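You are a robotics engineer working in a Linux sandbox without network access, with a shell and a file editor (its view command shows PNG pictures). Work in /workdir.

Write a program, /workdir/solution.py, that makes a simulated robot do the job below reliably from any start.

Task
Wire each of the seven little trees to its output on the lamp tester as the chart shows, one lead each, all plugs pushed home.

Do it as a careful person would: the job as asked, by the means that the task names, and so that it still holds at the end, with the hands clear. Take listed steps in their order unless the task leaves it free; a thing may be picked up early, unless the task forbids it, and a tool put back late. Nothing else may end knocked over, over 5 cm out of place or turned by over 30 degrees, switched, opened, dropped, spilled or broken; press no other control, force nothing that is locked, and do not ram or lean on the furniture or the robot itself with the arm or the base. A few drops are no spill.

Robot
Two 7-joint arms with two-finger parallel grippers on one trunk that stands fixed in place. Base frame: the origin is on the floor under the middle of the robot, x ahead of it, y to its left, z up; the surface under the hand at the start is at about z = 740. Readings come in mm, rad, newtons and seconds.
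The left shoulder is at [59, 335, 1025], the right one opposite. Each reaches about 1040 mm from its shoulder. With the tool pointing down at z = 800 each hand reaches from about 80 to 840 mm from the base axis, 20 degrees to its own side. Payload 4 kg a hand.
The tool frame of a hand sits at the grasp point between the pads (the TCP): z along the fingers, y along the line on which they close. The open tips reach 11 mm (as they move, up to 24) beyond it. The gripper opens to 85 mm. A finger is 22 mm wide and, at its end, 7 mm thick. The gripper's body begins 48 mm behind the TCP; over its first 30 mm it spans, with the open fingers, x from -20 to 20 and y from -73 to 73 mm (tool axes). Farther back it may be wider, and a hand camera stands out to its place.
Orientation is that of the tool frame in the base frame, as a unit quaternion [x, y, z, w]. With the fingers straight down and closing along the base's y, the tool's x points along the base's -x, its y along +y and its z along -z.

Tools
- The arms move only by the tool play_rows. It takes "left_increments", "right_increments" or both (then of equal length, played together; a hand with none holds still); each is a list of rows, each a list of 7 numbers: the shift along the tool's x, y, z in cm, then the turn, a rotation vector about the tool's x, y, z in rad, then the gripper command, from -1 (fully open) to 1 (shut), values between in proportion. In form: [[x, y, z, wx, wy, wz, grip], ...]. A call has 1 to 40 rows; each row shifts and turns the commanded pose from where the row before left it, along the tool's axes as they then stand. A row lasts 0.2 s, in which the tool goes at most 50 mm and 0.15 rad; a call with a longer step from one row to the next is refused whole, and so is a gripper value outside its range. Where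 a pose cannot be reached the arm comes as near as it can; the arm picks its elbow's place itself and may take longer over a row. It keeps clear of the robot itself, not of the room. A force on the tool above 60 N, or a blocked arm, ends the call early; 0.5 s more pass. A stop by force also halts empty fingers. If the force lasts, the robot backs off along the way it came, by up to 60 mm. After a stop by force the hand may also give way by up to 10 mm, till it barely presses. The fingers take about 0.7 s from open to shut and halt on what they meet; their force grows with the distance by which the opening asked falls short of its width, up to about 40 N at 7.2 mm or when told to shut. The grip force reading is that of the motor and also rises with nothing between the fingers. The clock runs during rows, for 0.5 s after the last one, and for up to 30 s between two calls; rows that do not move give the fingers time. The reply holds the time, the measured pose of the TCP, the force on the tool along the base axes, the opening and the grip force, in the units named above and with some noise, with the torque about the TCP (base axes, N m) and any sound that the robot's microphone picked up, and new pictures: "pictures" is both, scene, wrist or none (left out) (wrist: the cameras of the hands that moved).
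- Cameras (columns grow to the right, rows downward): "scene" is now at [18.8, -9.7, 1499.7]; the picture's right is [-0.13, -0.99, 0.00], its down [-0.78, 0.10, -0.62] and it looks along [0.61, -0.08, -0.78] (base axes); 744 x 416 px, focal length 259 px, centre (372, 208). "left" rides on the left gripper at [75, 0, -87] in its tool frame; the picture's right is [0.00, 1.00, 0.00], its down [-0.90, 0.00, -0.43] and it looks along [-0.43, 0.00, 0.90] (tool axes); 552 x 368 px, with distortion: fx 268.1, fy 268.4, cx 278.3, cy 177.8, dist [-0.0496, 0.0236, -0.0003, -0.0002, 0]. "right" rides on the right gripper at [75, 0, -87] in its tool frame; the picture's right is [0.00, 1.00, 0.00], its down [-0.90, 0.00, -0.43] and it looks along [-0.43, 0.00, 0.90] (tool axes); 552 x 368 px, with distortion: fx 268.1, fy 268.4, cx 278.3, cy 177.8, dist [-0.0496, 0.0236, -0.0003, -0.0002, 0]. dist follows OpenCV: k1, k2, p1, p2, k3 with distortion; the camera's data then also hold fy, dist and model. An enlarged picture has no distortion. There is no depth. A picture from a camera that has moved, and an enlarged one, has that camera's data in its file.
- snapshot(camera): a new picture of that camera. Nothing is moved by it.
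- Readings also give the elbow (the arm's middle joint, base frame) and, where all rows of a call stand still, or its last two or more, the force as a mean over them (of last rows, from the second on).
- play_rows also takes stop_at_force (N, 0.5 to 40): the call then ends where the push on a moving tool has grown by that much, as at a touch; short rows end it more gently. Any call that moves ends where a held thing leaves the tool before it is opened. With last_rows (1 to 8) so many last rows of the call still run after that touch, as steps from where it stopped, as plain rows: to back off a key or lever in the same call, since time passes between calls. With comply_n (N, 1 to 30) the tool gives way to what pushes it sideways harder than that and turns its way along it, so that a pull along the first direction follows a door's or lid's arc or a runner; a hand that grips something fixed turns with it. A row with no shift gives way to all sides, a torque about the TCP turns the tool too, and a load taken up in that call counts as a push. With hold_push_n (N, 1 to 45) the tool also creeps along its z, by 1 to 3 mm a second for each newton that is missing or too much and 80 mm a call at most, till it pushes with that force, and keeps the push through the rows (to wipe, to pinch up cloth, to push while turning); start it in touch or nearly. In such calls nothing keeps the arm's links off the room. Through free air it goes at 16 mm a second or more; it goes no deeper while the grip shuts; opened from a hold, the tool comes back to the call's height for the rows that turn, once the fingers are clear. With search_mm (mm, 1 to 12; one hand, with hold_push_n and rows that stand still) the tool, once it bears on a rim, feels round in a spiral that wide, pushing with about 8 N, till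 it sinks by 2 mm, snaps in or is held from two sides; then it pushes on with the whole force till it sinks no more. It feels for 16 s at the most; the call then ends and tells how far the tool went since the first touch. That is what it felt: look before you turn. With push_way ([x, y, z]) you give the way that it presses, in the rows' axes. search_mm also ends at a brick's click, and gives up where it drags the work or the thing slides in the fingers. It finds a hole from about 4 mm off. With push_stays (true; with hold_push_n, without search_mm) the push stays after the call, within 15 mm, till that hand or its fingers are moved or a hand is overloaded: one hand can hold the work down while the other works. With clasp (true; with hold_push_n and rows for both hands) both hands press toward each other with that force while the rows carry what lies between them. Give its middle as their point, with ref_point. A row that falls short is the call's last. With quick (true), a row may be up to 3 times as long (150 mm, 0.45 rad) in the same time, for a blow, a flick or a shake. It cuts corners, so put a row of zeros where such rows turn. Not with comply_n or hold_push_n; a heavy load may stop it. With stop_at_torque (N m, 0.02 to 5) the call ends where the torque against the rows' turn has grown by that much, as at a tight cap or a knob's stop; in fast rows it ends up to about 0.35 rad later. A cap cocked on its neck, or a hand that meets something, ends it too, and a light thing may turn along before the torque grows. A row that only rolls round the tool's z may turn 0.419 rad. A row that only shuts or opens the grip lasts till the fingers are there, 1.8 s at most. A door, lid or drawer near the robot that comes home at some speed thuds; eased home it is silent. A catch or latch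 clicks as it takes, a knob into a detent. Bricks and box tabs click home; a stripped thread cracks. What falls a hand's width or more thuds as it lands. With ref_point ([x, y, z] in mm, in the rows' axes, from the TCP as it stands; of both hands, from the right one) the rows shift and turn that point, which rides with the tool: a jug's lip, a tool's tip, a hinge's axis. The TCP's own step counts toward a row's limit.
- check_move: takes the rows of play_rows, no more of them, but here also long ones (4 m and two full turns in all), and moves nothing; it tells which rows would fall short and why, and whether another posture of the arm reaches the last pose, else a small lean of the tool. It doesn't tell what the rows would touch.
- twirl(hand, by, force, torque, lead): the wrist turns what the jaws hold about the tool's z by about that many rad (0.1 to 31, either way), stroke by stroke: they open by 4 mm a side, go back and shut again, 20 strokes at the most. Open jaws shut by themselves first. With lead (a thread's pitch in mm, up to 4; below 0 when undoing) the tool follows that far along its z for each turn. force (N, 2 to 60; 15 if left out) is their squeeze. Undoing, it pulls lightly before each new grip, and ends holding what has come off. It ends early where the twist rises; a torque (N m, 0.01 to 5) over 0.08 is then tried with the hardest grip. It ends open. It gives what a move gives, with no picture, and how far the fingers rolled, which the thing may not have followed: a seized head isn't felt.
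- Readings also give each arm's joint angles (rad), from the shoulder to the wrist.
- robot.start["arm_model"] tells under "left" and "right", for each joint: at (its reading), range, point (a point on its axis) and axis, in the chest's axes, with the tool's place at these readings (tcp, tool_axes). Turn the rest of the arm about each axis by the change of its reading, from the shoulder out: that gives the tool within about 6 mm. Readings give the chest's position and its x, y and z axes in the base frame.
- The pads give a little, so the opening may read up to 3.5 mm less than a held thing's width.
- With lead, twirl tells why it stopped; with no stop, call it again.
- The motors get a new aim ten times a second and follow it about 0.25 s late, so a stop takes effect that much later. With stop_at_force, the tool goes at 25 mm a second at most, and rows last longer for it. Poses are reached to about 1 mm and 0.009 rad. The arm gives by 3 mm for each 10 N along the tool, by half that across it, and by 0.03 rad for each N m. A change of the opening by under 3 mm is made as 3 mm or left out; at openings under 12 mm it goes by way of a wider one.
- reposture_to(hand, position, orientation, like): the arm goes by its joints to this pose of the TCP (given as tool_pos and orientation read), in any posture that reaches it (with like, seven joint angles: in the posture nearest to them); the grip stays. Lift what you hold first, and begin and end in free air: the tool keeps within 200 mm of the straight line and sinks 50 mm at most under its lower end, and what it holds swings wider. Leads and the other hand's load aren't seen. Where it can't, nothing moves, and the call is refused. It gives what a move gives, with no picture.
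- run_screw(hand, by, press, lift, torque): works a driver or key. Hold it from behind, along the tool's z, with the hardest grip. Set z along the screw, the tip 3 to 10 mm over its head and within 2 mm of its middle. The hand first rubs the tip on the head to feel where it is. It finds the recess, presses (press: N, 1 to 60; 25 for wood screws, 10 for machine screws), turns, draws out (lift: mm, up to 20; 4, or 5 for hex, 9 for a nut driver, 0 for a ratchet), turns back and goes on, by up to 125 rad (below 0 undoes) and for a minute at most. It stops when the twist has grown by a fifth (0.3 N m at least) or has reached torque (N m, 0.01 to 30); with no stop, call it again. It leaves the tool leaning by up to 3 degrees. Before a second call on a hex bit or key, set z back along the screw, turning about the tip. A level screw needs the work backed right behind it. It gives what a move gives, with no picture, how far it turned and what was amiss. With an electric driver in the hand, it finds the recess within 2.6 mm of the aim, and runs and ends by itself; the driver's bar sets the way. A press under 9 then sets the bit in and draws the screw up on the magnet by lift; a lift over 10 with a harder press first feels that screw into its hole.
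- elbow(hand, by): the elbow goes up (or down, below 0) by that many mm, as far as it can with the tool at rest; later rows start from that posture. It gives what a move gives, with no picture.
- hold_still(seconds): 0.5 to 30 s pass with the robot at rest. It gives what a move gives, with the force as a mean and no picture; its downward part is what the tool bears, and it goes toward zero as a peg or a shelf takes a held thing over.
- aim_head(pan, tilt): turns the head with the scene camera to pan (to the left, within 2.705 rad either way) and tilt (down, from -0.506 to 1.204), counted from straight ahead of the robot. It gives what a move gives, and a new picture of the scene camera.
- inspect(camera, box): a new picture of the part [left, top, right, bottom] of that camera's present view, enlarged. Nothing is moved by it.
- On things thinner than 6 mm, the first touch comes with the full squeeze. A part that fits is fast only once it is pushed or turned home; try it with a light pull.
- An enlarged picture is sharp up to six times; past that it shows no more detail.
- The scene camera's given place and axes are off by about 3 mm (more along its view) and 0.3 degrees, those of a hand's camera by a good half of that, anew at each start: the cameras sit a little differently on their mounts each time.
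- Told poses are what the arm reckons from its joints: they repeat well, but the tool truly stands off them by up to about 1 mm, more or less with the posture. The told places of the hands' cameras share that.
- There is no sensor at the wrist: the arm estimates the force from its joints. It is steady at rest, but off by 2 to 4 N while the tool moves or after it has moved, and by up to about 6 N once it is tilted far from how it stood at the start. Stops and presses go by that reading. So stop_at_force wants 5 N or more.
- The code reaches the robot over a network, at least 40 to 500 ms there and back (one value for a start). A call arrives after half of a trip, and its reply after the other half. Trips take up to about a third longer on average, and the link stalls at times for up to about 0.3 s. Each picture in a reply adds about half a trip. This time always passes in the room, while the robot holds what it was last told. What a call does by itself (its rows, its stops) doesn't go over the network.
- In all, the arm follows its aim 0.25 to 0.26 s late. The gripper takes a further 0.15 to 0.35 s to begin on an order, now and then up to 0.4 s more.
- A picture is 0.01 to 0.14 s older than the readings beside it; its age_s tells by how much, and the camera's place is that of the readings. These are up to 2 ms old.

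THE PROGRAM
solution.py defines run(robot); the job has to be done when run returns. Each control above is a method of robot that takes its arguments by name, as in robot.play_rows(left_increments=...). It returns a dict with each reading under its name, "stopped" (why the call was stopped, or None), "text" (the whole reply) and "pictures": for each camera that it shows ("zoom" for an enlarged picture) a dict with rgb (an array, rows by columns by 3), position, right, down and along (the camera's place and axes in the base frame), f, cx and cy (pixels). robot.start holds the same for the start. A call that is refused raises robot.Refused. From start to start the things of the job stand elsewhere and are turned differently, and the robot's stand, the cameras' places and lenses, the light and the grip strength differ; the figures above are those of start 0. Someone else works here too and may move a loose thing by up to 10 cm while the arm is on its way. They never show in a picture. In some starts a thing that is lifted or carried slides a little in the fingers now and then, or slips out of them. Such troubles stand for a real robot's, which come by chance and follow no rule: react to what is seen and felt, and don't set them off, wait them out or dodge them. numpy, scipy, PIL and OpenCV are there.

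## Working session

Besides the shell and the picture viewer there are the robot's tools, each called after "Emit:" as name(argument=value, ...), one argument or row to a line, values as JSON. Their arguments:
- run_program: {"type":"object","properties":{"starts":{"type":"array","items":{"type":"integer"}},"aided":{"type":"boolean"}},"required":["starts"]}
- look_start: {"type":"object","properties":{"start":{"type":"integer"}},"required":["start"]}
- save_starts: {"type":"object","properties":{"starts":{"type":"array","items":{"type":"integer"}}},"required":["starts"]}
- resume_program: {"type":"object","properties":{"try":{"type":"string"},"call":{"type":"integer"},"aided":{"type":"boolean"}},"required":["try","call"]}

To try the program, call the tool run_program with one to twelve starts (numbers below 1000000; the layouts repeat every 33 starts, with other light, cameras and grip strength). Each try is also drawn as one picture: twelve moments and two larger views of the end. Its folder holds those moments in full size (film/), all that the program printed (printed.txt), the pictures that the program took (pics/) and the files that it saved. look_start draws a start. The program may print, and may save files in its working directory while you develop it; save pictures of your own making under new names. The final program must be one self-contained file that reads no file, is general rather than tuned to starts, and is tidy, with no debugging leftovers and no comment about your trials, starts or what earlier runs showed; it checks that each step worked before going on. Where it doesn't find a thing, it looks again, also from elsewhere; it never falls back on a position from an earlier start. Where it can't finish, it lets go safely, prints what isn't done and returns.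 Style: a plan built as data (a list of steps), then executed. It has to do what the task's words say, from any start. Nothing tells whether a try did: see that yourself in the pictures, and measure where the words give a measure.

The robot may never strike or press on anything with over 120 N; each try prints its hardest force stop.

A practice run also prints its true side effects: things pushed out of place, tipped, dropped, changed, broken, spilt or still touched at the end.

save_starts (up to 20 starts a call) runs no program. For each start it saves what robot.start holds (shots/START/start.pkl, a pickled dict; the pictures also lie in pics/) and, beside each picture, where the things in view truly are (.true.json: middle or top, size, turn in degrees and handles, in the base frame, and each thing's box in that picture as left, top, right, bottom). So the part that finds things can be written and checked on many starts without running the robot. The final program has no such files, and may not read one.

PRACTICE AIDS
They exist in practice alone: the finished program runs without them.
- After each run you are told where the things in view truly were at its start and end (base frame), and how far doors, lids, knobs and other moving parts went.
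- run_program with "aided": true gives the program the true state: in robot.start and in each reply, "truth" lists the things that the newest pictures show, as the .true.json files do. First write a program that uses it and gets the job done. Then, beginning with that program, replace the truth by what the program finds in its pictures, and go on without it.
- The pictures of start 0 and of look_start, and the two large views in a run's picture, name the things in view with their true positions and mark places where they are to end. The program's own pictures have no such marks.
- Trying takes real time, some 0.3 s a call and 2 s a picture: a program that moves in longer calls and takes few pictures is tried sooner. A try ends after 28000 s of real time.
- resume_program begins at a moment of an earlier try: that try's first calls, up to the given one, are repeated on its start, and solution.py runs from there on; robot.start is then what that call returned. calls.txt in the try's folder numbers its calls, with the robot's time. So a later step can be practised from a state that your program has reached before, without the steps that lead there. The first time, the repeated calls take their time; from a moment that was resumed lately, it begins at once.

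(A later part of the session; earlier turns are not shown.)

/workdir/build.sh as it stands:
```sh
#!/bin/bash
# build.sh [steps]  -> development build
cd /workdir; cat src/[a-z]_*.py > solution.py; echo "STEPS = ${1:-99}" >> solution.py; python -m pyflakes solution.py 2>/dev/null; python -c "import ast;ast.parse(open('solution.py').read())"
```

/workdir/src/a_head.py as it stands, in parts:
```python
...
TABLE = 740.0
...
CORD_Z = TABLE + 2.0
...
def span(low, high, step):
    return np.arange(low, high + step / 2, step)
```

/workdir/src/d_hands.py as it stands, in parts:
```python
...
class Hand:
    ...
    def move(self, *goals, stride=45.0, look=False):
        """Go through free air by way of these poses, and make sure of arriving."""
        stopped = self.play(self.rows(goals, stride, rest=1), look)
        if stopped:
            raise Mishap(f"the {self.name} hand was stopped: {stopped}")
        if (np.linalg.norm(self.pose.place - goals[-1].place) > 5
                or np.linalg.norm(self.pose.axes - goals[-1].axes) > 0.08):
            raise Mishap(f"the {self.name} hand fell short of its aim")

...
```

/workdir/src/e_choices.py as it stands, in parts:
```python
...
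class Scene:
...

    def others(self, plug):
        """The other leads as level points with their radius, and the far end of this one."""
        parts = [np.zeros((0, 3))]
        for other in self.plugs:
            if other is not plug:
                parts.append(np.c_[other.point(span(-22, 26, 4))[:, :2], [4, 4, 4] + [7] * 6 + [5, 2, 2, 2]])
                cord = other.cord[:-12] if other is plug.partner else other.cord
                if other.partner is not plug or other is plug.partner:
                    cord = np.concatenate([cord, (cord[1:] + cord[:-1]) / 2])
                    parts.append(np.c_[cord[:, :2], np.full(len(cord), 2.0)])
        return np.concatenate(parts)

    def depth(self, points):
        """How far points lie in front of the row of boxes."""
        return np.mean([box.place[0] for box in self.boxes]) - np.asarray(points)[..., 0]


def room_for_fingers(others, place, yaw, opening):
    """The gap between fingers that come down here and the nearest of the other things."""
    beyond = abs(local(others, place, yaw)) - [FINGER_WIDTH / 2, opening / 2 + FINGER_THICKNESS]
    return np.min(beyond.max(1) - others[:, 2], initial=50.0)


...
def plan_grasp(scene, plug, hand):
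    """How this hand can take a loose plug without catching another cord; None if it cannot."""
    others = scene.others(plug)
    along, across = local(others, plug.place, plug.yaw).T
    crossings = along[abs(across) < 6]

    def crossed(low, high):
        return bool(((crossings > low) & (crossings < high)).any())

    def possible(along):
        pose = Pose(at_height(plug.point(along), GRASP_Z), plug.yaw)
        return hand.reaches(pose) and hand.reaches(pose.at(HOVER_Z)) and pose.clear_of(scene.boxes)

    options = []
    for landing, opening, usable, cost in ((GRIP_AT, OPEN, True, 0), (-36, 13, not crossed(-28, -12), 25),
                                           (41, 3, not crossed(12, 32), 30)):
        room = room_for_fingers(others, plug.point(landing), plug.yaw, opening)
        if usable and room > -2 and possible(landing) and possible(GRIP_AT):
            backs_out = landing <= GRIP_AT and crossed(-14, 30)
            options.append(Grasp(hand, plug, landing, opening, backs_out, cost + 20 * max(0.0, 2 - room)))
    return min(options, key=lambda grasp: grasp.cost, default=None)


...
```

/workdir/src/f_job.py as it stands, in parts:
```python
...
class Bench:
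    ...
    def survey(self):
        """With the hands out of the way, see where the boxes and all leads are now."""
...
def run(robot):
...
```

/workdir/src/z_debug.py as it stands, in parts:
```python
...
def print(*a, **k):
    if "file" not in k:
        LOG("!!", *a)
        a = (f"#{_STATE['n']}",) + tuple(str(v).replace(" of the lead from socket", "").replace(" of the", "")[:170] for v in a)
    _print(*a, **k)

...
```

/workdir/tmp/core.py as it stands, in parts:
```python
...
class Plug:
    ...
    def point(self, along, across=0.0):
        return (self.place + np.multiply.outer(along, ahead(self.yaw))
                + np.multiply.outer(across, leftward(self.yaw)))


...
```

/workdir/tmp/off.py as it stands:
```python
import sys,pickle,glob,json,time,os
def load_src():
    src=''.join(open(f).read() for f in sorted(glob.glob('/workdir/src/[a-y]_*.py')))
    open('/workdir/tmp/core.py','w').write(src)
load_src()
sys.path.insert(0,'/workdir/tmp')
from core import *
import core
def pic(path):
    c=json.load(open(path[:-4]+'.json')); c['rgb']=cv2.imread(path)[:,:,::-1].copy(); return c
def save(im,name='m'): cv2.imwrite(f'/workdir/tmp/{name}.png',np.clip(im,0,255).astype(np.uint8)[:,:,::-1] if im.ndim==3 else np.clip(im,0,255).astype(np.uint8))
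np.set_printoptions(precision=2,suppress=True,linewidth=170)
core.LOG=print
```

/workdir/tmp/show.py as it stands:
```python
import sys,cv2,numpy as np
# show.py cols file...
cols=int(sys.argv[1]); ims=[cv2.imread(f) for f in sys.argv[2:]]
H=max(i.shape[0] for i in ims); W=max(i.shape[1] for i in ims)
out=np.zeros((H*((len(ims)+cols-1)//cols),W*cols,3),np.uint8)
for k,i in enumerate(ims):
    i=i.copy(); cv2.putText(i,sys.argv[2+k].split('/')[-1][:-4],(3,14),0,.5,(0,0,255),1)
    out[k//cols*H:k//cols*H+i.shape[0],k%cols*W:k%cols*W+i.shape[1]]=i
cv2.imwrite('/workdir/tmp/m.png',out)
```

```bash
cd /workdir && python - <<'E'
p='src/e_choices.py'; s=open(p).read()
a=s.index('    def others(self, plug)'); b=s.index('    def depth(self')
s=s[:a]+'''    def others(self, plug):
        """All other plugs and the cords of the other leads, as level points with their radius."""
        parts = [np.zeros((0, 3))]
        for other in self.plugs:
            if other is not plug:
                parts.append(np.c_[other.point(span(-22, 26, 4))[:, :2], [4, 4, 4] + [7] * 6 + [5, 2, 2, 2]])
                if other is not plug.partner:
                    parts.append(cord_points(other.cord))
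        return np.concatenate(parts)

'''+s[b:]
s=s.replace('''def room_for_fingers(''','''def cord_points(cord):
    points = np.concatenate([cord, (cord[1:] + cord[:-1]) / 2])
    return np.c_[points[:, :2], np.full(len(points), CORD_Z - TABLE)]


def room_for_fingers(''',1)
s=s.replace('''    others = scene.others(plug)
    along, across''','''    others = np.r_[scene.others(plug), cord_points(plug.cord[12:])]
    along, across''')
open(p,'w').write(s)
E
cd tmp; python t6.py | tail -15
```

```text
   socket 2 of the long trough left [541.55 339.8  747.  ] -3.5 0.0 [None, -36, 41, -3.5, -36, -3.5, -3.5, -36, -3.5, -3.5, -3.5, -3.5, None, -3.5]
   0.02 0.84 0.04 0.06 0.04 [418. -72. 747.] [384.66 505.   765.  ] [480.19  41.39 765.  ] [496.55 116.91 765.  ]
18 [4, 2, 5, 6, 3, 7, 1] [[(-0.0), (-0.0), (-0.0), (-0.2)], [(0.05), (0.0), (0.0), (0.0)]]
   socket 2 of the long trough left [560.55 287.55 747.  ] 41 67.4439478351146 [-3.5, -3.5, None, -3.5, -3.5, -3.5, 41, -3.5, None, -3.5, -3.5, -3.5, None, -3.5]
   0.02 0.79 0.04 0.07 0.05 [529.   439.25 747.  ] [468.43 460.   765.  ] [518.54 392.79 765.  ] [501.23 317.53 765.  ]
a1 left -0.05000000000000071 2.0
a1 right -0.5500000000000007 0.0
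a2 left -0.05000000000000071 1.0
a2 right -0.8000000000000007 -0.125
a3 left -0.05000000000000071 1.0
rings [0.48 0.03] [-0.02  2.    0.  ]
[696.96 311.47 770.  ]
a3 right -0.5500000000000007 -0.375
rings [0.   0.64 0.   0.05] [-4.01  1.72  0.  ]
[695.31  -2.69 770.  ]
```

```bash
cd /workdir && ./build.sh 4
```

```text
(no output)
```

Emit:
run_program(
  starts=[0,13,2],
)

```text
start 0: the program ran to its end; ended at 25 s after 13 calls; force stops 0; side effects: lamp lead a is still touched; picture: runs/009_start0/film.png
truly, at the start (base frame, mm): test lead middle [465.0, 16.0, 743.0]; lead plug middle [457.0, 260.0, 747.0], turned -179.0 degrees; lead plug middle [475.0, -227.0, 747.0], turned 3.0 degrees; test lead middle [510.0, -167.0, 742.0]; lead plug middle [493.0, 77.0, 747.0], turned -176.0 degrees; lead plug middle [528.0, -410.0, 747.0], turned 5.0 degrees; test lead middle [525.0, -11.0, 743.0]; lead plug middle [512.0, 233.0, 747.0], turned 3.0 degrees; lead plug middle [535.0, -254.0, 747.0], turned -177.0 degrees; test lead middle [584.0, -106.0, 743.0]; lead plug middle [574.0, 138.0, 747.0], turned 2.0 degrees; lead plug middle [588.0, -350.0, 747.0], turned -179.0 degrees; test lead middle [566.0, 5.0, 742.0]; lead plug middle [561.0, 249.0, 747.0], turned -178.0 degrees; lead plug middle [552.0, -238.0, 747.0], turned -9.0 degrees; test lead middle [625.0, -162.0, 743.0]
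truly, at the end (base frame, mm): test lead middle [465.0, 16.0, 743.0]; lead plug middle [457.0, 260.0, 747.0], turned -179.0 degrees; lead plug middle [475.0, -227.0, 747.0], turned 3.0 degrees; test lead middle [510.0, -167.0, 742.0]; lead plug middle [493.0, 77.0, 747.0], turned -176.0 degrees; lead plug middle [528.0, -410.0, 747.0], turned 5.0 degrees; test lead middle [525.0, -11.0, 743.0]; lead plug middle [512.0, 233.0, 747.0], turned 3.0 degrees; lead plug middle [535.0, -254.0, 747.0], turned -177.0 degrees; test lead middle [584.0, -106.0, 743.0]; lead plug middle [574.0, 138.0, 747.0], turned 2.0 degrees; lead plug middle [588.0, -350.0, 747.0], turned -179.0 degrees; test lead middle [566.0, 5.0, 742.0]; lead plug middle [561.0, 249.0, 747.0], turned -178.0 degrees; lead plug middle [552.0, -238.0, 747.0], turned -9.0 degrees; test lead middle [625.0, -162.0, 743.0]
d, socket)
    ~~~~~~~~~~~~^^^^^^^^^^^^^^^^^^^^
  File "solution.py", line 1053, in plug_in
    self.carry(hand, seated_pose(socket.place + hand.bias, yaw, lean).moved(-42))
    ~~~~~~~~~~^^^^^^^^^^^^^^^^^^^^^^^^^^^^^^^^^^^^^^^^^^^^^^^^^^^^^^^^^^^^^^^^^^^
  File "solution.py", line 1038, in carry
    if all(step.clear_of(self.boxes, 0) and step.moved(25).clear_of(self.boxes, 0) for step in path[back > 0:]):
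                                                                                               ~~~~^^^^^^^^^^^
TypeError: slice indices must be integers or None or have an __index__ method

start 13: the program ran to its end; ended at 26 s after 13 calls; force stops 0; side effects: lamp lead a is still touched; picture: runs/009_start13/film.png
truly, at the start (base frame, mm): test lead middle [444.0, 17.0, 743.0]; lead plug middle [468.0, 260.0, 747.0], turned 175.0 degrees; lead plug middle [422.0, -226.0, 747.0], turned -5.0 degrees; test lead middle [410.0, -158.0, 742.0]; lead plug middle [407.0, 86.0, 747.0], turned -180.0 degrees; lead plug middle [414.0, -402.0, 747.0], turned 1.0 degrees; test lead middle [386.0, 54.0, 743.0]; lead plug middle [409.0, 297.0, 747.0], turned -5.0 degrees; lead plug middle [362.0, -189.0, 747.0], turned 174.0 degrees; test lead middle [452.0, -96.0, 743.0]; lead plug middle [416.0, 143.0, 747.0], turned -156.0 degrees; lead plug middle [457.0, -340.0, 747.0], turned 0.0 degrees; test lead middle [480.0, 152.0, 743.0]; lead plug middle [478.0, 394.0, 747.0], turned 3.0 degrees; lead plug middle [413.0, -73.0, 750.0], turned 142.0 degrees; test lead middle [508.0, -53.0, 743.0]
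truly, at the end (base frame, mm): test lead middle [444.0, 17.0, 743.0]; lead plug middle [468.0, 260.0, 747.0], turned 175.0 degrees; lead plug middle [422.0, -226.0, 747.0], turned -5.0 degrees; test lead middle [410.0, -158.0, 742.0]; lead plug middle [407.0, 86.0, 747.0], turned -180.0 degrees; lead plug middle [414.0, -402.0, 747.0], turned 1.0 degrees; test lead middle [386.0, 54.0, 743.0]; lead plug middle [409.0, 297.0, 747.0], turned -5.0 degrees; lead plug middle [362.0, -189.0, 747.0], turned 174.0 degrees; test lead middle [452.0, -96.0, 743.0]; lead plug middle [416.0, 143.0, 747.0], turned -156.0 degrees; lead plug middle [457.0, -340.0, 747.0], turned 0.0 degrees; test lead middle [480.0, 152.0, 743.0]; lead plug middle [478.0, 394.0, 747.0], turned 3.0 degrees; lead plug middle [413.0, -73.0, 750.0], turned 142.0 degrees; test lead middle [508.0, -53.0, 743.0]
d, socket)
    ~~~~~~~~~~~~^^^^^^^^^^^^^^^^^^^^
  File "solution.py", line 1053, in plug_in
    self.carry(hand, seated_pose(socket.place + hand.bias, yaw, lean).moved(-42))
    ~~~~~~~~~~^^^^^^^^^^^^^^^^^^^^^^^^^^^^^^^^^^^^^^^^^^^^^^^^^^^^^^^^^^^^^^^^^^^
  File "solution.py", line 1038, in carry
    if all(step.clear_of(self.boxes, 0) and step.moved(25).clear_of(self.boxes, 0) for step in path[back > 0:]):
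                                                                                               ~~~~^^^^^^^^^^^
TypeError: slice indices must be integers or None or have an __index__ method

start 2: the program ran to its end; ended at 22 s after 13 calls; force stops 0; side effects: lamp lead b is still touched; picture: runs/009_start2/film.png
truly, at the start (base frame, mm): test lead middle [434.0, 160.0, 743.0]; lead plug middle [472.0, 400.0, 747.0], turned 168.0 degrees; lead plug middle [381.0, -77.0, 747.0], turned -10.0 degrees; test lead middle [406.0, -155.0, 743.0]; lead plug middle [402.0, 89.0, 747.0], turned -171.0 degrees; lead plug middle [410.0, -399.0, 747.0], turned 1.0 degrees; test lead middle [471.0, -66.0, 744.0]; lead plug middle [538.0, 166.0, 747.0], turned -9.0 degrees; lead plug middle [429.0, -302.0, 747.0], turned -178.0 degrees; test lead middle [467.0, -149.0, 744.0]; lead plug middle [461.0, 94.0, 747.0], turned -1.0 degrees; lead plug middle [487.0, -392.0, 747.0], turned -175.0 degrees; test lead middle [516.0, 93.0, 744.0]; lead plug middle [515.0, 337.0, 747.0], turned 178.0 degrees; lead plug middle [509.0, -151.0, 747.0], turned -4.0 degrees; test lead middle [463.0, -41.0, 743.0]
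truly, at the end (base frame, mm): test lead middle [434.0, 160.0, 743.0]; lead plug middle [472.0, 400.0, 747.0], turned 168.0 degrees; lead plug middle [381.0, -77.0, 747.0], turned -10.0 degrees; test lead middle [406.0, -155.0, 743.0]; lead plug middle [402.0, 89.0, 747.0], turned -171.0 degrees; lead plug middle [410.0, -399.0, 747.0], turned 1.0 degrees; test lead middle [471.0, -66.0, 744.0]; lead plug middle [538.0, 166.0, 747.0], turned -9.0 degrees; lead plug middle [429.0, -302.0, 747.0], turned -178.0 degrees; test lead middle [468.0, -149.0, 744.0]; lead plug middle [465.0, 94.0, 747.0], turned 178.0 degrees; lead plug middle [491.0, -392.0, 747.0], turned 6.0 degrees; test lead middle [514.0, 87.0, 758.0]; lead plug middle [514.0, 330.0, 747.0], turned 178.0 degrees; lead plug middle [508.0, -151.0, 801.0], turned -3.0 degrees; test lead middle [463.0, -41.0, 743.0]
d, socket)
    ~~~~~~~~~~~~^^^^^^^^^^^^^^^^^^^^
  File "solution.py", line 1053, in plug_in
    self.carry(hand, seated_pose(socket.place + hand.bias, yaw, lean).moved(-42))
    ~~~~~~~~~~^^^^^^^^^^^^^^^^^^^^^^^^^^^^^^^^^^^^^^^^^^^^^^^^^^^^^^^^^^^^^^^^^^^
  File "solution.py", line 1038, in carry
    if all(step.clear_of(self.boxes, 0) and step.moved(25).clear_of(self.boxes, 0) for step in path[back > 0:]):
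                                                                                               ~~~~^^^^^^^^^^^
TypeError: slice indices must be integers or None or have an __index__ method
```

```bash
cd /workdir && sed -i 's/for step in path\[back > 0:\])/for step in path[1:])/' src/f_job.py && cat runs/009_start*/log.txt | grep -v '^ \|Trace\|TypeE' ; cat runs/009_start2/moves.txt | cut -c1-260
cat > tmp/mock.py <<'E'
from off import *
import random
class Robot:
    class Refused(Exception): pass
    def __init__(s,i):
        s.start=pickle.load(open(f'/workdir/shots/{i}/start.pkl','rb')); s.r=dict(s.start); s.sv=pickle.load(open(f'/workdir/runs/008_start{i}/survey.pkl','rb')); s.k=0; s.n=0
    def aim_head(s,**k): return {'pictures':{'scene':s.sv['scene']}}
    def hold_still(s,**k): return s.r
    def inspect(s,camera,box):
        key='chart' if box[1]<90 and 150<box[0] and box[2]<600 else 'z0' if box[0]+box[2]<744 else 'z1'
        return {'pictures':{'zoom':s.sv[key]}}
    def play_rows(s,**k):
        h='left' if 'left_increments' in k else 'right'; rows=k[h+'_increments']; r=dict(s.r); s.n+=len(rows)+3
        assert 1<=len(rows)<=40; json.dumps(k)
        p=np.array(r[h+'_tool_pos']); R=Rotation.from_quat(r[h+'_orientation']).as_matrix()
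        for row in rows:
            assert np.linalg.norm(row[:3])<=5 and np.linalg.norm(row[3:6])<=.15 and -1<=row[6]<=1,row
            p=p+R@np.array(row[:3])*10; R=R@Rotation.from_rotvec(row[3:6]).as_matrix()
        w=(1-row[6])*42.5
        r.update({h+'_tool_pos':p.tolist(),h+'_orientation':Rotation.from_matrix(R).as_quat().tolist(),h+'_grip_width':w if w>1 else random.choice([13.7,13.7,13.7,4]),'stopped':None,'text':'heard: snap' if random.random()<.7 else ''})
        r['pictures']={h:dict(s.sv['z0'] if p[1]>0 else s.sv['z1'])}; s.r=r
        return r
core.held_plug=lambda h:3.0
core.find_socket=lambda h,s:s.place
core.LOG=lambda *a:None
for i in map(int,sys.argv[1:]):
    random.seed(i); r=Robot(i); core.run(r); print('sim s',r.n*.2)
E
cd tmp; timeout 500 python mock.py 0 7 | cut -c1-170 | tail -30
```

```text
#6 10s plan [4, 2, 5, 3, 1, 7, 6]
#8 10s survey 14 ([699.7, -80.3], 0.4) ([697.3, 216.8], 0.3) ([670.4, -340.0], -7.3) cpu 0.83
#8 10s first socket 2 of the long trough left [635.25 318.3  747.  ] 1.59 -3.5 0.0
#9 18s hover [0.9  2.81 0.  ] 0.03 0.9 1.2

#6 10s plan [4, 2, 5, 6, 3, 1, 7]
#8 10s survey 14 ([590.1, -32.4], 3.3) ([596.7, 265.3], 0.2) ([582.2, -291.2], -2.6) cpu 0.97
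#8 10s first socket 2 of the long trough left [541.3 340.  747. ] 1.59 -3.5 0.0
#9 19s hover [-0.75  3.28  0.  ] 0.03 0.97 1.39

#6 10s plan [4, 2, 5, 6, 3, 7, 1]
#8 10s survey 14 ([602.7, -81.0], -0.3) ([596.7, 212.4], -1.1) ([592.0, -355.6], 3.9) cpu 1.01
#8 10s first socket 4 of the tester right [ 513.55 -150.    747.  ] -1.64 -3.5 0.0
#9 16s hover [-6.7  1.   0. ] -0.02 0.9 1.48

1 4.4 l 15 [379.3, 470.4, 990.0] [-0.3, -0.6, 0.3] 21.2 
2 8.7 r 15 [380.1, -470.5, 989.9] [-0.4, 0.7, -1.2] 21.2 
9 16.2 r 13 [514.4, -139.5, 850.2] [-0.1, 0.1, 0.6] 21.2 
10 17.4 r 3 [506.4, -146.3, 785.8] [-0.9, 1.5, -0.5] 21.2 
11 19.0 r 5 [506.7, -144.9, 763.9] [0.9, 1.1, 1.1] 21.2 
12 20.6 r 2 [506.7, -144.9, 764.1] [0.8, 1.0, 1.6] 13.6 
13 22.4 r 6 [507.5, -145.5, 817.9] [-0.1, 0.9, -1.0] 13.6 
Not done: first plug of the lead from socket 3 of the long trough to output 1
Not done: second plug of the lead from socket 3 of the long trough to output 1
Not done: first plug of the lead from socket 2 of the short trough to output 7
Not done: second plug of the lead from socket 2 of the short trough to output 7
Not done: first plug of the lead from socket 4 of the long trough to output 6
Not done: second plug of the lead from socket 4 of the long trough to output 6
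sim s 40.6
first plug of the lead from socket 2 of the long trough to output 4: the plug did not snap into socket 2 of the long trough
second plug of the lead from socket 2 of the long trough to output 4: the cord cannot be pinched anywhere
second plug of the lead from socket 2 of the long trough to output 4: the cord cannot be pinched anywhere
second plug of the lead from socket 2 of the long trough to output 4: the cord cannot be pinched anywhere
second plug of the lead from socket 2 of the long trough to output 4: the cord cannot be pinched anywhere
second plug of the lead from socket 2 of the long trough to output 4: the cord cannot be pinched anywhere
second plug of the lead from socket 2 of the long trough to output 4: the cord cannot be pinched anywhere
second plug of the lead from socket 2 of the long trough to output 4: the cord cannot be pinched anywhere
second plug of the lead from socket 2 of the long trough to output 4: the cord cannot be pinched anywhere
Not done: second plug of the lead from socket 2 of the long trough to output 4
Not done: first plug of the lead from socket 1 of the long trough to output 2
Not done: second plug of the lead from socket 1 of the long trough to output 2
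Not done: first plug of the lead from socket 3 of the short trough to output 5
Not done: second plug of the lead from socket 3 of the short trough to output 5
Not done: first plug of the lead from socket 4 of the long trough to output 6
Not done: second plug of the lead from socket 4 of the long trough to output 6
Not done: first plug of the lead from socket 1 of the short trough to output 3
Not done: second plug of the lead from socket 1 of the short trough to output 3
Not done: first plug of the lead from socket 3 of the long trough to output 1
Not done: second plug of the lead from socket 3 of the long trough to output 1
Not done: first plug of the lead from socket 2 of the short trough to output 7
Not done: second plug of the lead from socket 2 of the short trough to output 7
sim s 58.0
```

```bash
cd /workdir && sed -i 's/self.rows(goals, stride, rest=1), look/self.rows(goals, stride, rest=2), look/' src/d_hands.py && ./build.sh 4
```

```text
(no output)
```

Emit:
run_program(
  starts=[0,13,2],
)

```text
start 0: the program ran to its end; ended at 147 s after 64 calls; force stops 0; side effects: none; picture: runs/010_start0/film.png
truly, at the start (base frame, mm): test lead middle [465.0, 16.0, 743.0]; lead plug middle [457.0, 260.0, 747.0], turned -179.0 degrees; lead plug middle [475.0, -227.0, 747.0], turned 3.0 degrees; test lead middle [510.0, -167.0, 742.0]; lead plug middle [493.0, 77.0, 747.0], turned -176.0 degrees; lead plug middle [528.0, -410.0, 747.0], turned 5.0 degrees; test lead middle [525.0, -11.0, 743.0]; lead plug middle [512.0, 233.0, 747.0], turned 3.0 degrees; lead plug middle [535.0, -254.0, 747.0], turned -177.0 degrees; test lead middle [584.0, -106.0, 743.0]; lead plug middle [574.0, 138.0, 747.0], turned 2.0 degrees; lead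 plug middle [588.0, -350.0, 747.0], turned -179.0 degrees; test lead middle [566.0, 5.0, 742.0]; lead plug middle [561.0, 249.0, 747.0], turned -178.0 degrees; lead plug middle [552.0, -238.0, 747.0], turned -9.0 degrees; test lead middle [625.0, -162.0, 743.0]
truly, at the end (base frame, mm): test lead middle [465.0, 16.0, 743.0]; lead plug middle [457.0, 260.0, 747.0], turned -179.0 degrees; lead plug middle [475.0, -227.0, 747.0], turned 3.0 degrees; test lead middle [510.0, -167.0, 742.0]; lead plug middle [493.0, 77.0, 747.0], turned -176.0 degrees; lead plug middle [528.0, -410.0, 747.0], turned 5.0 degrees; test lead middle [525.0, -11.0, 743.0]; lead plug middle [512.0, 233.0, 747.0], turned 3.0 degrees; lead plug middle [535.0, -254.0, 747.0], turned -177.0 degrees; test lead middle [584.0, -106.0, 743.0]; lead plug middle [574.0, 138.0, 747.0], turned 2.0 degrees; lead plug middle [588.0, -350.0, 747.0], turned -179.0 degrees; test lead middle [566.0, 5.0, 742.0]; lead plug middle [560.0, 249.0, 747.0], turned 178.0 degrees; lead plug middle [551.0, -238.0, 747.0], turned -7.0 degrees; test lead middle [625.0, -162.0, 743.0]
#15 first plug 2 long trough to output 4: the plug has slid in the fingers
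#35 second plug 2 long trough to output 4: the cord is not where it was
#39 second plug 2 long trough to output 4: the cord is not where it was
#43 second plug 2 long trough to output 4: the cord is not where it was
#47 second plug 2 long trough to output 4: the cord is not where it was
#51 second plug 2 long trough to output 4: the cord is not where it was
#55 second plug 2 long trough to output 4: the cord is not where it was
#59 second plug 2 long trough to output 4: the cord is not where it was
#63 second plug 2 long trough to output 4: the cord is not where it was
#64 Not done: second plug 2 long trough to output 4
#64 Not done: first plug 1 long trough to output 2
#64 Not done: second plug 1 long trough to output 2

start 13: the program ran to its end; ended at 65 s after 35 calls; force stops 0; side effects: none; picture: runs/010_start13/film.png
truly, at the start (base frame, mm): test lead middle [444.0, 17.0, 743.0]; lead plug middle [468.0, 260.0, 747.0], turned 175.0 degrees; lead plug middle [422.0, -226.0, 747.0], turned -5.0 degrees; test lead middle [410.0, -158.0, 742.0]; lead plug middle [407.0, 86.0, 747.0], turned -180.0 degrees; lead plug middle [414.0, -402.0, 747.0], turned 1.0 degrees; test lead middle [386.0, 54.0, 743.0]; lead plug middle [409.0, 297.0, 747.0], turned -5.0 degrees; lead plug middle [362.0, -189.0, 747.0], turned 174.0 degrees; test lead middle [452.0, -96.0, 743.0]; lead plug middle [416.0, 143.0, 747.0], turned -156.0 degrees; lead plug middle [457.0, -340.0, 747.0], turned 0.0 degrees; test lead middle [480.0, 152.0, 743.0]; lead plug middle [478.0, 394.0, 747.0], turned 3.0 degrees; lead plug middle [413.0, -73.0, 750.0], turned 142.0 degrees; test lead middle [508.0, -53.0, 743.0]
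truly, at the end (base frame, mm): test lead middle [444.0, 17.0, 743.0]; lead plug middle [468.0, 260.0, 747.0], turned 174.0 degrees; lead plug middle [422.0, -226.0, 747.0], turned -5.0 degrees; test lead middle [410.0, -158.0, 742.0]; lead plug middle [407.0, 86.0, 747.0], turned -180.0 degrees; lead plug middle [414.0, -402.0, 747.0], turned 1.0 degrees; test lead middle [386.0, 54.0, 743.0]; lead plug middle [409.0, 297.0, 747.0], turned -5.0 degrees; lead plug middle [362.0, -189.0, 747.0], turned 174.0 degrees; test lead middle [452.0, -96.0, 743.0]; lead plug middle [416.0, 143.0, 747.0], turned -156.0 degrees; lead plug middle [457.0, -340.0, 747.0], turned 0.0 degrees; test lead middle [480.0, 153.0, 743.0]; lead plug middle [479.0, 394.0, 747.0], turned 3.0 degrees; lead plug middle [413.0, -73.0, 750.0], turned 142.0 degrees; test lead middle [508.0, -53.0, 743.0]
#21 second plug 2 long trough to output 4: the cord cannot be pinched anywhere
#23 second plug 2 long trough to output 4: the cord cannot be pinched anywhere
#25 second plug 2 long trough to output 4: the cord cannot be pinched anywhere
#27 second plug 2 long trough to output 4: the cord cannot be pinched anywhere
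#29 second plug 2 long trough to output 4: the cord cannot be pinched anywhere
#31 second plug 2 long trough to output 4: the cord cannot be pinched anywhere
#33 second plug 2 long trough to output 4: the cord cannot be pinched anywhere
#35 second plug 2 long trough to output 4: the cord cannot be pinched anywhere
#35 Not done: second plug 2 long trough to output 4
#35 Not done: first plug 1 long trough to output 2
#35 Not done: second plug 1 long trough to output 2

start 2: the program ran to its end; ended at 131 s after 60 calls; force stops 0; side effects: none; picture: runs/010_start2/film.png
truly, at the start (base frame, mm): test lead middle [434.0, 160.0, 743.0]; lead plug middle [472.0, 400.0, 747.0], turned 168.0 degrees; lead plug middle [381.0, -77.0, 747.0], turned -10.0 degrees; test lead middle [406.0, -155.0, 743.0]; lead plug middle [402.0, 89.0, 747.0], turned -171.0 degrees; lead plug middle [410.0, -399.0, 747.0], turned 1.0 degrees; test lead middle [471.0, -66.0, 744.0]; lead plug middle [538.0, 166.0, 747.0], turned -9.0 degrees; lead plug middle [429.0, -302.0, 747.0], turned -178.0 degrees; test lead middle [467.0, -149.0, 744.0]; lead plug middle [461.0, 94.0, 747.0], turned -1.0 degrees; lead plug middle [487.0, -392.0, 747.0], turned -175.0 degrees; test lead middle [516.0, 93.0, 744.0]; lead plug middle [515.0, 337.0, 747.0], turned 178.0 degrees; lead plug middle [509.0, -151.0, 747.0], turned -4.0 degrees; test lead middle [463.0, -41.0, 743.0]
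truly, at the end (base frame, mm): test lead middle [433.0, 160.0, 742.0]; lead plug middle [472.0, 400.0, 747.0], turned 168.0 degrees; lead plug middle [381.0, -77.0, 747.0], turned -10.0 degrees; test lead middle [406.0, -155.0, 743.0]; lead plug middle [402.0, 89.0, 747.0], turned -171.0 degrees; lead plug middle [410.0, -399.0, 747.0], turned 1.0 degrees; test lead middle [490.0, 139.0, 754.0]; lead plug middle [587.0, 303.0, 770.0], turned -88.0 degrees; lead plug middle [587.0, -2.0, 770.0], turned -87.0 degrees; test lead middle [475.0, -147.0, 745.0]; lead plug middle [448.0, 92.0, 748.0], turned 11.0 degrees; lead plug middle [482.0, -391.0, 747.0], turned -176.0 degrees; test lead middle [490.0, 85.0, 751.0]; lead plug middle [587.0, 241.0, 770.0], turned -88.0 degrees; lead plug middle [586.0, -78.0, 770.0], turned 93.0 degrees; test lead middle [464.0, -41.0, 743.0]
#60 All seven trees are wired.
```

```bash
cd /workdir && for s in 0 13 2; do echo "== $s"; head -22 runs/010_start$s/log.txt | cut -c1-170; ls runs/010_start$s/*.jpg | xargs -n1 basename | tr '\n' ' '; echo; done
```

```text
== 0
#6 11s plan [4, 2, 5, 3, 1, 7, 6]
#8 11s survey 14 ([699.9, -80.2], 0.4) ([697.6, 216.8], 0.6) ([670.5, -340.2], -7.4) cpu 1.0
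#8 11s first socket 2 of the long trough left [635.55 318.3  747.  ] 1.59 -3.5 0.0
#9 18s hover [0.91 4.52 0.  ] 0.01 0.84 1.35
#15 32s held -1.55 0.88 lean -0.0
#15 32s !! first plug of the lead from socket 2 of the long trough to output 4: the plug has slid in the fingers
#21 42s survey 14 ([699.9, -80.2], 0.4) ([697.6, 216.8], 0.6) ([670.5, -340.2], -7.4) cpu 0.82
#21 42s first socket 2 of the long trough left [624.95 315.25 747.  ] 1.18 -3.5 0.0
#22 47s hover [0.09 1.88 0.  ] 0.02 1.04 1.09
#28 59s held 1.2 1.0 lean -0.0
#28 59s rings [0.   0.61 0.  ] [-0.99 -0.51  0.  ]
#30 65s push True [ 0.9  -0.55] -0.6
#34 71s survey 14 ([699.9, -80.2], 0.4) ([698.6, 216.8], 0.6) ([670.5, -340.2], -7.4) cpu 0.66
#34 71s second socket 4 of the tester [ 651.55 -159.85  747.  ] -1.5 34.04 None
#34 71s free [ 651.55 -159.85  747.  ] None
#35 76s !! second plug of the lead from socket 2 of the long trough to output 4: the cord is not where it was
#38 81s survey 14 ([699.9, -80.2], 0.4) ([698.6, 216.8], 0.6) ([670.5, -340.2], -7.4) cpu 0.85
#38 81s second socket 4 of the tester [ 651.45 -159.45  747.  ] -1.5 34.39 None
#38 81s free [ 651.45 -159.45  747.  ] None
#39 86s !! second plug of the lead from socket 2 of the long trough to output 4: the cord is not where it was
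#42 90s survey 14 ([699.9, -80.2], 0.4) ([698.6, 216.8], 0.6) ([670.5, -340.2], -7.4) cpu 0.84
#42 90s second socket 4 of the tester [ 651.55 -159.7   747.  ] -1.5 33.97 None
sv008.jpg sv021.jpg sv034.jpg sv038.jpg sv042.jpg sv046.jpg sv050.jpg sv054.jpg sv058.jpg sv062.jpg 
== 13
#6 11s plan [4, 2, 5, 6, 3, 1, 7]
#8 11s survey 14 ([590.2, -32.4], 3.4) ([597.0, 265.4], 0.0) ([582.2, -291.2], -2.7) cpu 1.12
#8 11s first socket 2 of the long trough left [541.55 340.3  747.  ] 1.59 -3.5 0.0
#9 20s hover [-1.11  2.82  0.  ] 0.03 0.99 1.4
#15 34s held -0.05 -1.12 lean -0.0
#15 34s rings [0.02 0.62 0.02] [-3.   1.5  0. ]
#17 41s push True [2.12 0.25] -0.3
#21 47s survey 14 ([590.2, -32.4], 3.4) ([598.0, 265.4], 0.0) ([582.2, -291.2], -2.7) cpu 1.12
#21 47s second socket 4 of the tester [ 553.95 -120.25  747.  ] -1.33 22.16 None
#21 47s free [ 553.95 -120.25  747.  ] None
#21 47s !! second plug of the lead from socket 2 of the long trough to output 4: the cord cannot be pinched anywhere
#23 47s survey 14 ([590.2, -32.4], 3.4) ([598.0, 265.4], 0.0) ([582.2, -291.2], -2.7) cpu 1.19
#23 47s second socket 4 of the tester [ 553.95 -120.55  747.  ] -1.35 22.48 None
#23 47s free [ 553.95 -120.55  747.  ] None
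#23 47s !! second plug of the lead from socket 2 of the long trough to output 4: the cord cannot be pinched anywhere
#25 47s survey 14 ([590.2, -32.4], 3.4) ([598.0, 265.4], 0.0) ([582.2, -291.2], -2.7) cpu 1.26
#25 47s second socket 4 of the tester [ 553.95 -119.95  747.  ] -1.35 22.09 None
#25 47s free [ 553.95 -119.95  747.  ] None
#25 47s !! second plug of the lead from socket 2 of the long trough to output 4: the cord cannot be pinched anywhere
#27 47s survey 14 ([590.2, -32.4], 3.4) ([598.0, 265.4], 0.0) ([582.2, -291.2], -2.7) cpu 1.07
#27 47s second socket 4 of the tester [ 553.95 -119.95  747.  ] -1.35 20.33 None
#27 47s free [ 553.95 -119.95  747.  ] None
sv008.jpg sv021.jpg sv023.jpg sv025.jpg sv027.jpg sv029.jpg sv031.jpg sv033.jpg sv035.jpg 
== 2
#6 10s plan [4, 2, 5, 6, 3, 7, 1]
#8 10s survey 14 ([602.7, -81.0], -0.3) ([596.5, 212.3], -1.1) ([592.0, -355.6], 3.9) cpu 1.17
#8 10s first socket 4 of the tester right [ 513.55 -150.    747.  ] -1.64 -3.5 0.0
#9 17s hover [-7.05  0.85  0.  ] -0.02 0.83 1.23
#15 29s held -0.05 1.5 lean 0.0
#15 29s rings [0.   0.   0.64 0.03 0.01] [-7.99  1.54  0.  ]
#17 35s push True [3.79 0.7 ] 0.5
#21 41s survey 14 ([603.7, -81.0], -0.3) ([596.5, 212.3], -1.1) ([592.0, -355.6], 3.9) cpu 0.82
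#21 41s second socket 2 of the long trough [520.55 337.75 747.  ] 1.59 25.36 ('left', -3.5, 0.0)
#22 45s hover [-9.52 -1.7   0.  ] 0.03 0.88 1.15
#28 56s held 0.95 -0.75 lean -0.0
#28 56s rings [0.   0.57 0.  ] [-3.48  1.07  0.  ]
#30 62s push True [ 7.48 -2.18] -0.1
#34 68s survey 15 ([603.7, -81.0], -0.3) ([605.5, 209.2], -0.3) ([592.0, -355.6], 3.9) cpu 2.02
#34 68s first socket 1 of the long trough left [545.3 164.7 747. ] 1.38 -3.5 0.0
#35 73s hover [-8.12  0.29  0.  ] 0.02 1.02 1.3
#41 84s held 1.45 -0.75 lean -0.0
#41 84s rings [0.5] [-2.99  1.26  0.  ]
#43 91s push True [-0.03 -0.32] -0.6
#47 97s survey 16 ([603.7, -81.0], -0.3) ([605.5, 209.2], -0.3) ([592.0, -355.6], 3.9) cpu 1.39
#47 97s second socket 2 of the tester [ 457.3 -127.   747. ] -1.72 35.74 ('right', 41, 30.0)
#48 102s hover [-6.6   3.21  0.  ] 0.04 0.89 1.46
sv008.jpg sv021.jpg sv034.jpg sv047.jpg 
```

```bash
cd /workdir/runs && python ../tmp/show.py 2 010_start0/sv034.jpg 010_start13/sv021.jpg 010_start2/sv034.jpg 010_start2/sv047.jpg; sed -n 3,16p 010_start0/moves.txt | cut -c1-250; grep -n "since" 010_start*/moves.txt | cut -c1-420; tail -8 010_start2/log.txt; ls 010_start0/pics | grep png | tr '\n' ' '
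```

```text
9 18.5 l 12 [636.0, 308.2, 849.3] [-0.2, -0.9, -1.3] 20.4 
10 20.3 l 4 [636.8, 319.2, 785.5] [2.0, -0.5, -1.4] 20.4 
11 22.1 l 5 [636.1, 319.5, 764.3] [0.2, 0.2, -0.3] 20.4 
12 23.8 l 2 [636.3, 319.7, 764.9] [0.3, 0.4, 0.0] 13.9 
13 26.1 l 7 [636.5, 319.6, 817.8] [-0.5, -0.1, -0.4] 13.9 
14 30.0 l 16 [639.6, 249.6, 818.3] [0.2, 0.0, -2.1] 13.9 
15 31.8 l 5 [638.8, 249.0, 787.5] [-0.4, -1.2, -0.9] 13.9 
16 33.5 l 4 [624.0, 249.3, 791.0] [0.9, -0.4, -1.6] 13.9 
17 35.5 l 6 [623.9, 248.7, 764.7] [1.6, 0.4, -0.6] 13.6 
18 37.1 l 2 [623.8, 248.7, 764.7] [1.4, 0.3, -0.9] 21.2 
19 41.8 l 19 [380.7, 469.7, 989.6] [-0.2, -0.3, -1.8] 21.2 
22 46.7 l 12 [621.6, 309.9, 848.7] [-1.3, -1.5, -0.7] 21.2 
23 48.4 l 4 [623.5, 313.4, 785.7] [-0.5, -1.2, -1.3] 21.2 
24 50.2 l 5 [623.9, 313.5, 764.4] [0.5, -0.3, -0.4] 21.2 
010_start0/moves.txt:22:30 65.0 l 10 [683.3, 248.7, 787.4] [-1.8, -0.7, -0.6] 13.9 stopped in row 10 (left hand): it sank and bears again, or is held from two sides; the commanded pose is now the measured one the left tool went since the first touch: [9.6, -0.1, -0.5] heard: snap
010_start13/moves.txt:11:17 40.8 l 10 [582.6, 299.6, 787.7] [-0.9, 1.0, -0.2] 13.7 stopped in row 10 (left hand): it sank and bears again, or is held from two sides; the commanded pose is now the measured one the left tool went since the first touch: [7.3, 0.1, -0.3] heard: snap
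010_start2/moves.txt:11:17 35.2 r 10 [582.0, -78.3, 788.5] [-3.5, 0.6, -0.8] 13.6 stopped in row 10 (right hand): it sank and bears again, or is held from two sides; the commanded pose is now the measured one the right tool went since the first touch: [11.8, 0.2, 0.4] heard: snap
010_start2/moves.txt:22:30 61.9 l 10 [582.4, 241.5, 787.9] [-1.5, -0.5, 0.1] 13.6 stopped in row 10 (left hand): it sank and bears again, or is held from two sides; the commanded pose is now the measured one the left tool went since the first touch: [17.1, -2.6, -0.2] heard: snap
010_start2/moves.txt:33:43 90.8 l 10 [582.0, 302.9, 787.4] [-1.8, 0.2, 3.2] 13.6 stopped in row 10 (left hand): it sank and bears again, or is held from two sides; the commanded pose is now the measured one the left tool went since the first touch: [10.5, -0.4, -0.5] heard: snap
010_start2/moves.txt:46:58 125.0 r 10 [582.5, -2.0, 788.6] [-5.6, 0.5, -0.1] 13.9 stopped in row 10 (right hand): it sank and bears again, or is held from two sides; the commanded pose is now the measured one the right tool went since the first touch: [7.5, 0.4, 0.6] heard: snap
#43 91s push True [-0.03 -0.32] -0.6
#47 97s survey 16 ([603.7, -81.0], -0.3) ([605.5, 209.2], -0.3) ([592.0, -355.6], 3.9) cpu 1.39
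#47 97s second socket 2 of the tester [ 457.3 -127.   747. ] -1.72 35.74 ('right', 41, 30.0)
#48 102s hover [-6.6   3.21  0.  ] 0.04 0.89 1.46
#56 118s held -1.3 1.75 lean 0.0
#56 118s rings [0.   0.64 0.08] [-6.5   0.53  0.  ]
#58 125s push True [1.74 0.62] 0.6
#60 131s !! All seven trees are wired.
000_left.png 000_right.png 000_scene.png 004_scene.png 005_zoom.png 006_zoom.png 007_zoom.png 008_zoom.png 009_zoom.png 010_left.png 019_left.png 026_zoom.png 027_zoom.png 028_left.png 036_left.png 044_zoom.png 045_zoom.png 046_left.png 049_zoom.png 050_zoom.png 051_left.png 054_zoom.png 055_zoom.png 056_left.png 059_zoom.png 060_zoom.png 061_left.png 064_zoom.png 065_zoom.png 066_left.png 069_zoom.png 070_zoom.png 071_left.png 074_zoom.png 075_zoom.png 076_left.png 079_zoom.png 080_zoom.png 081_left.png 
```

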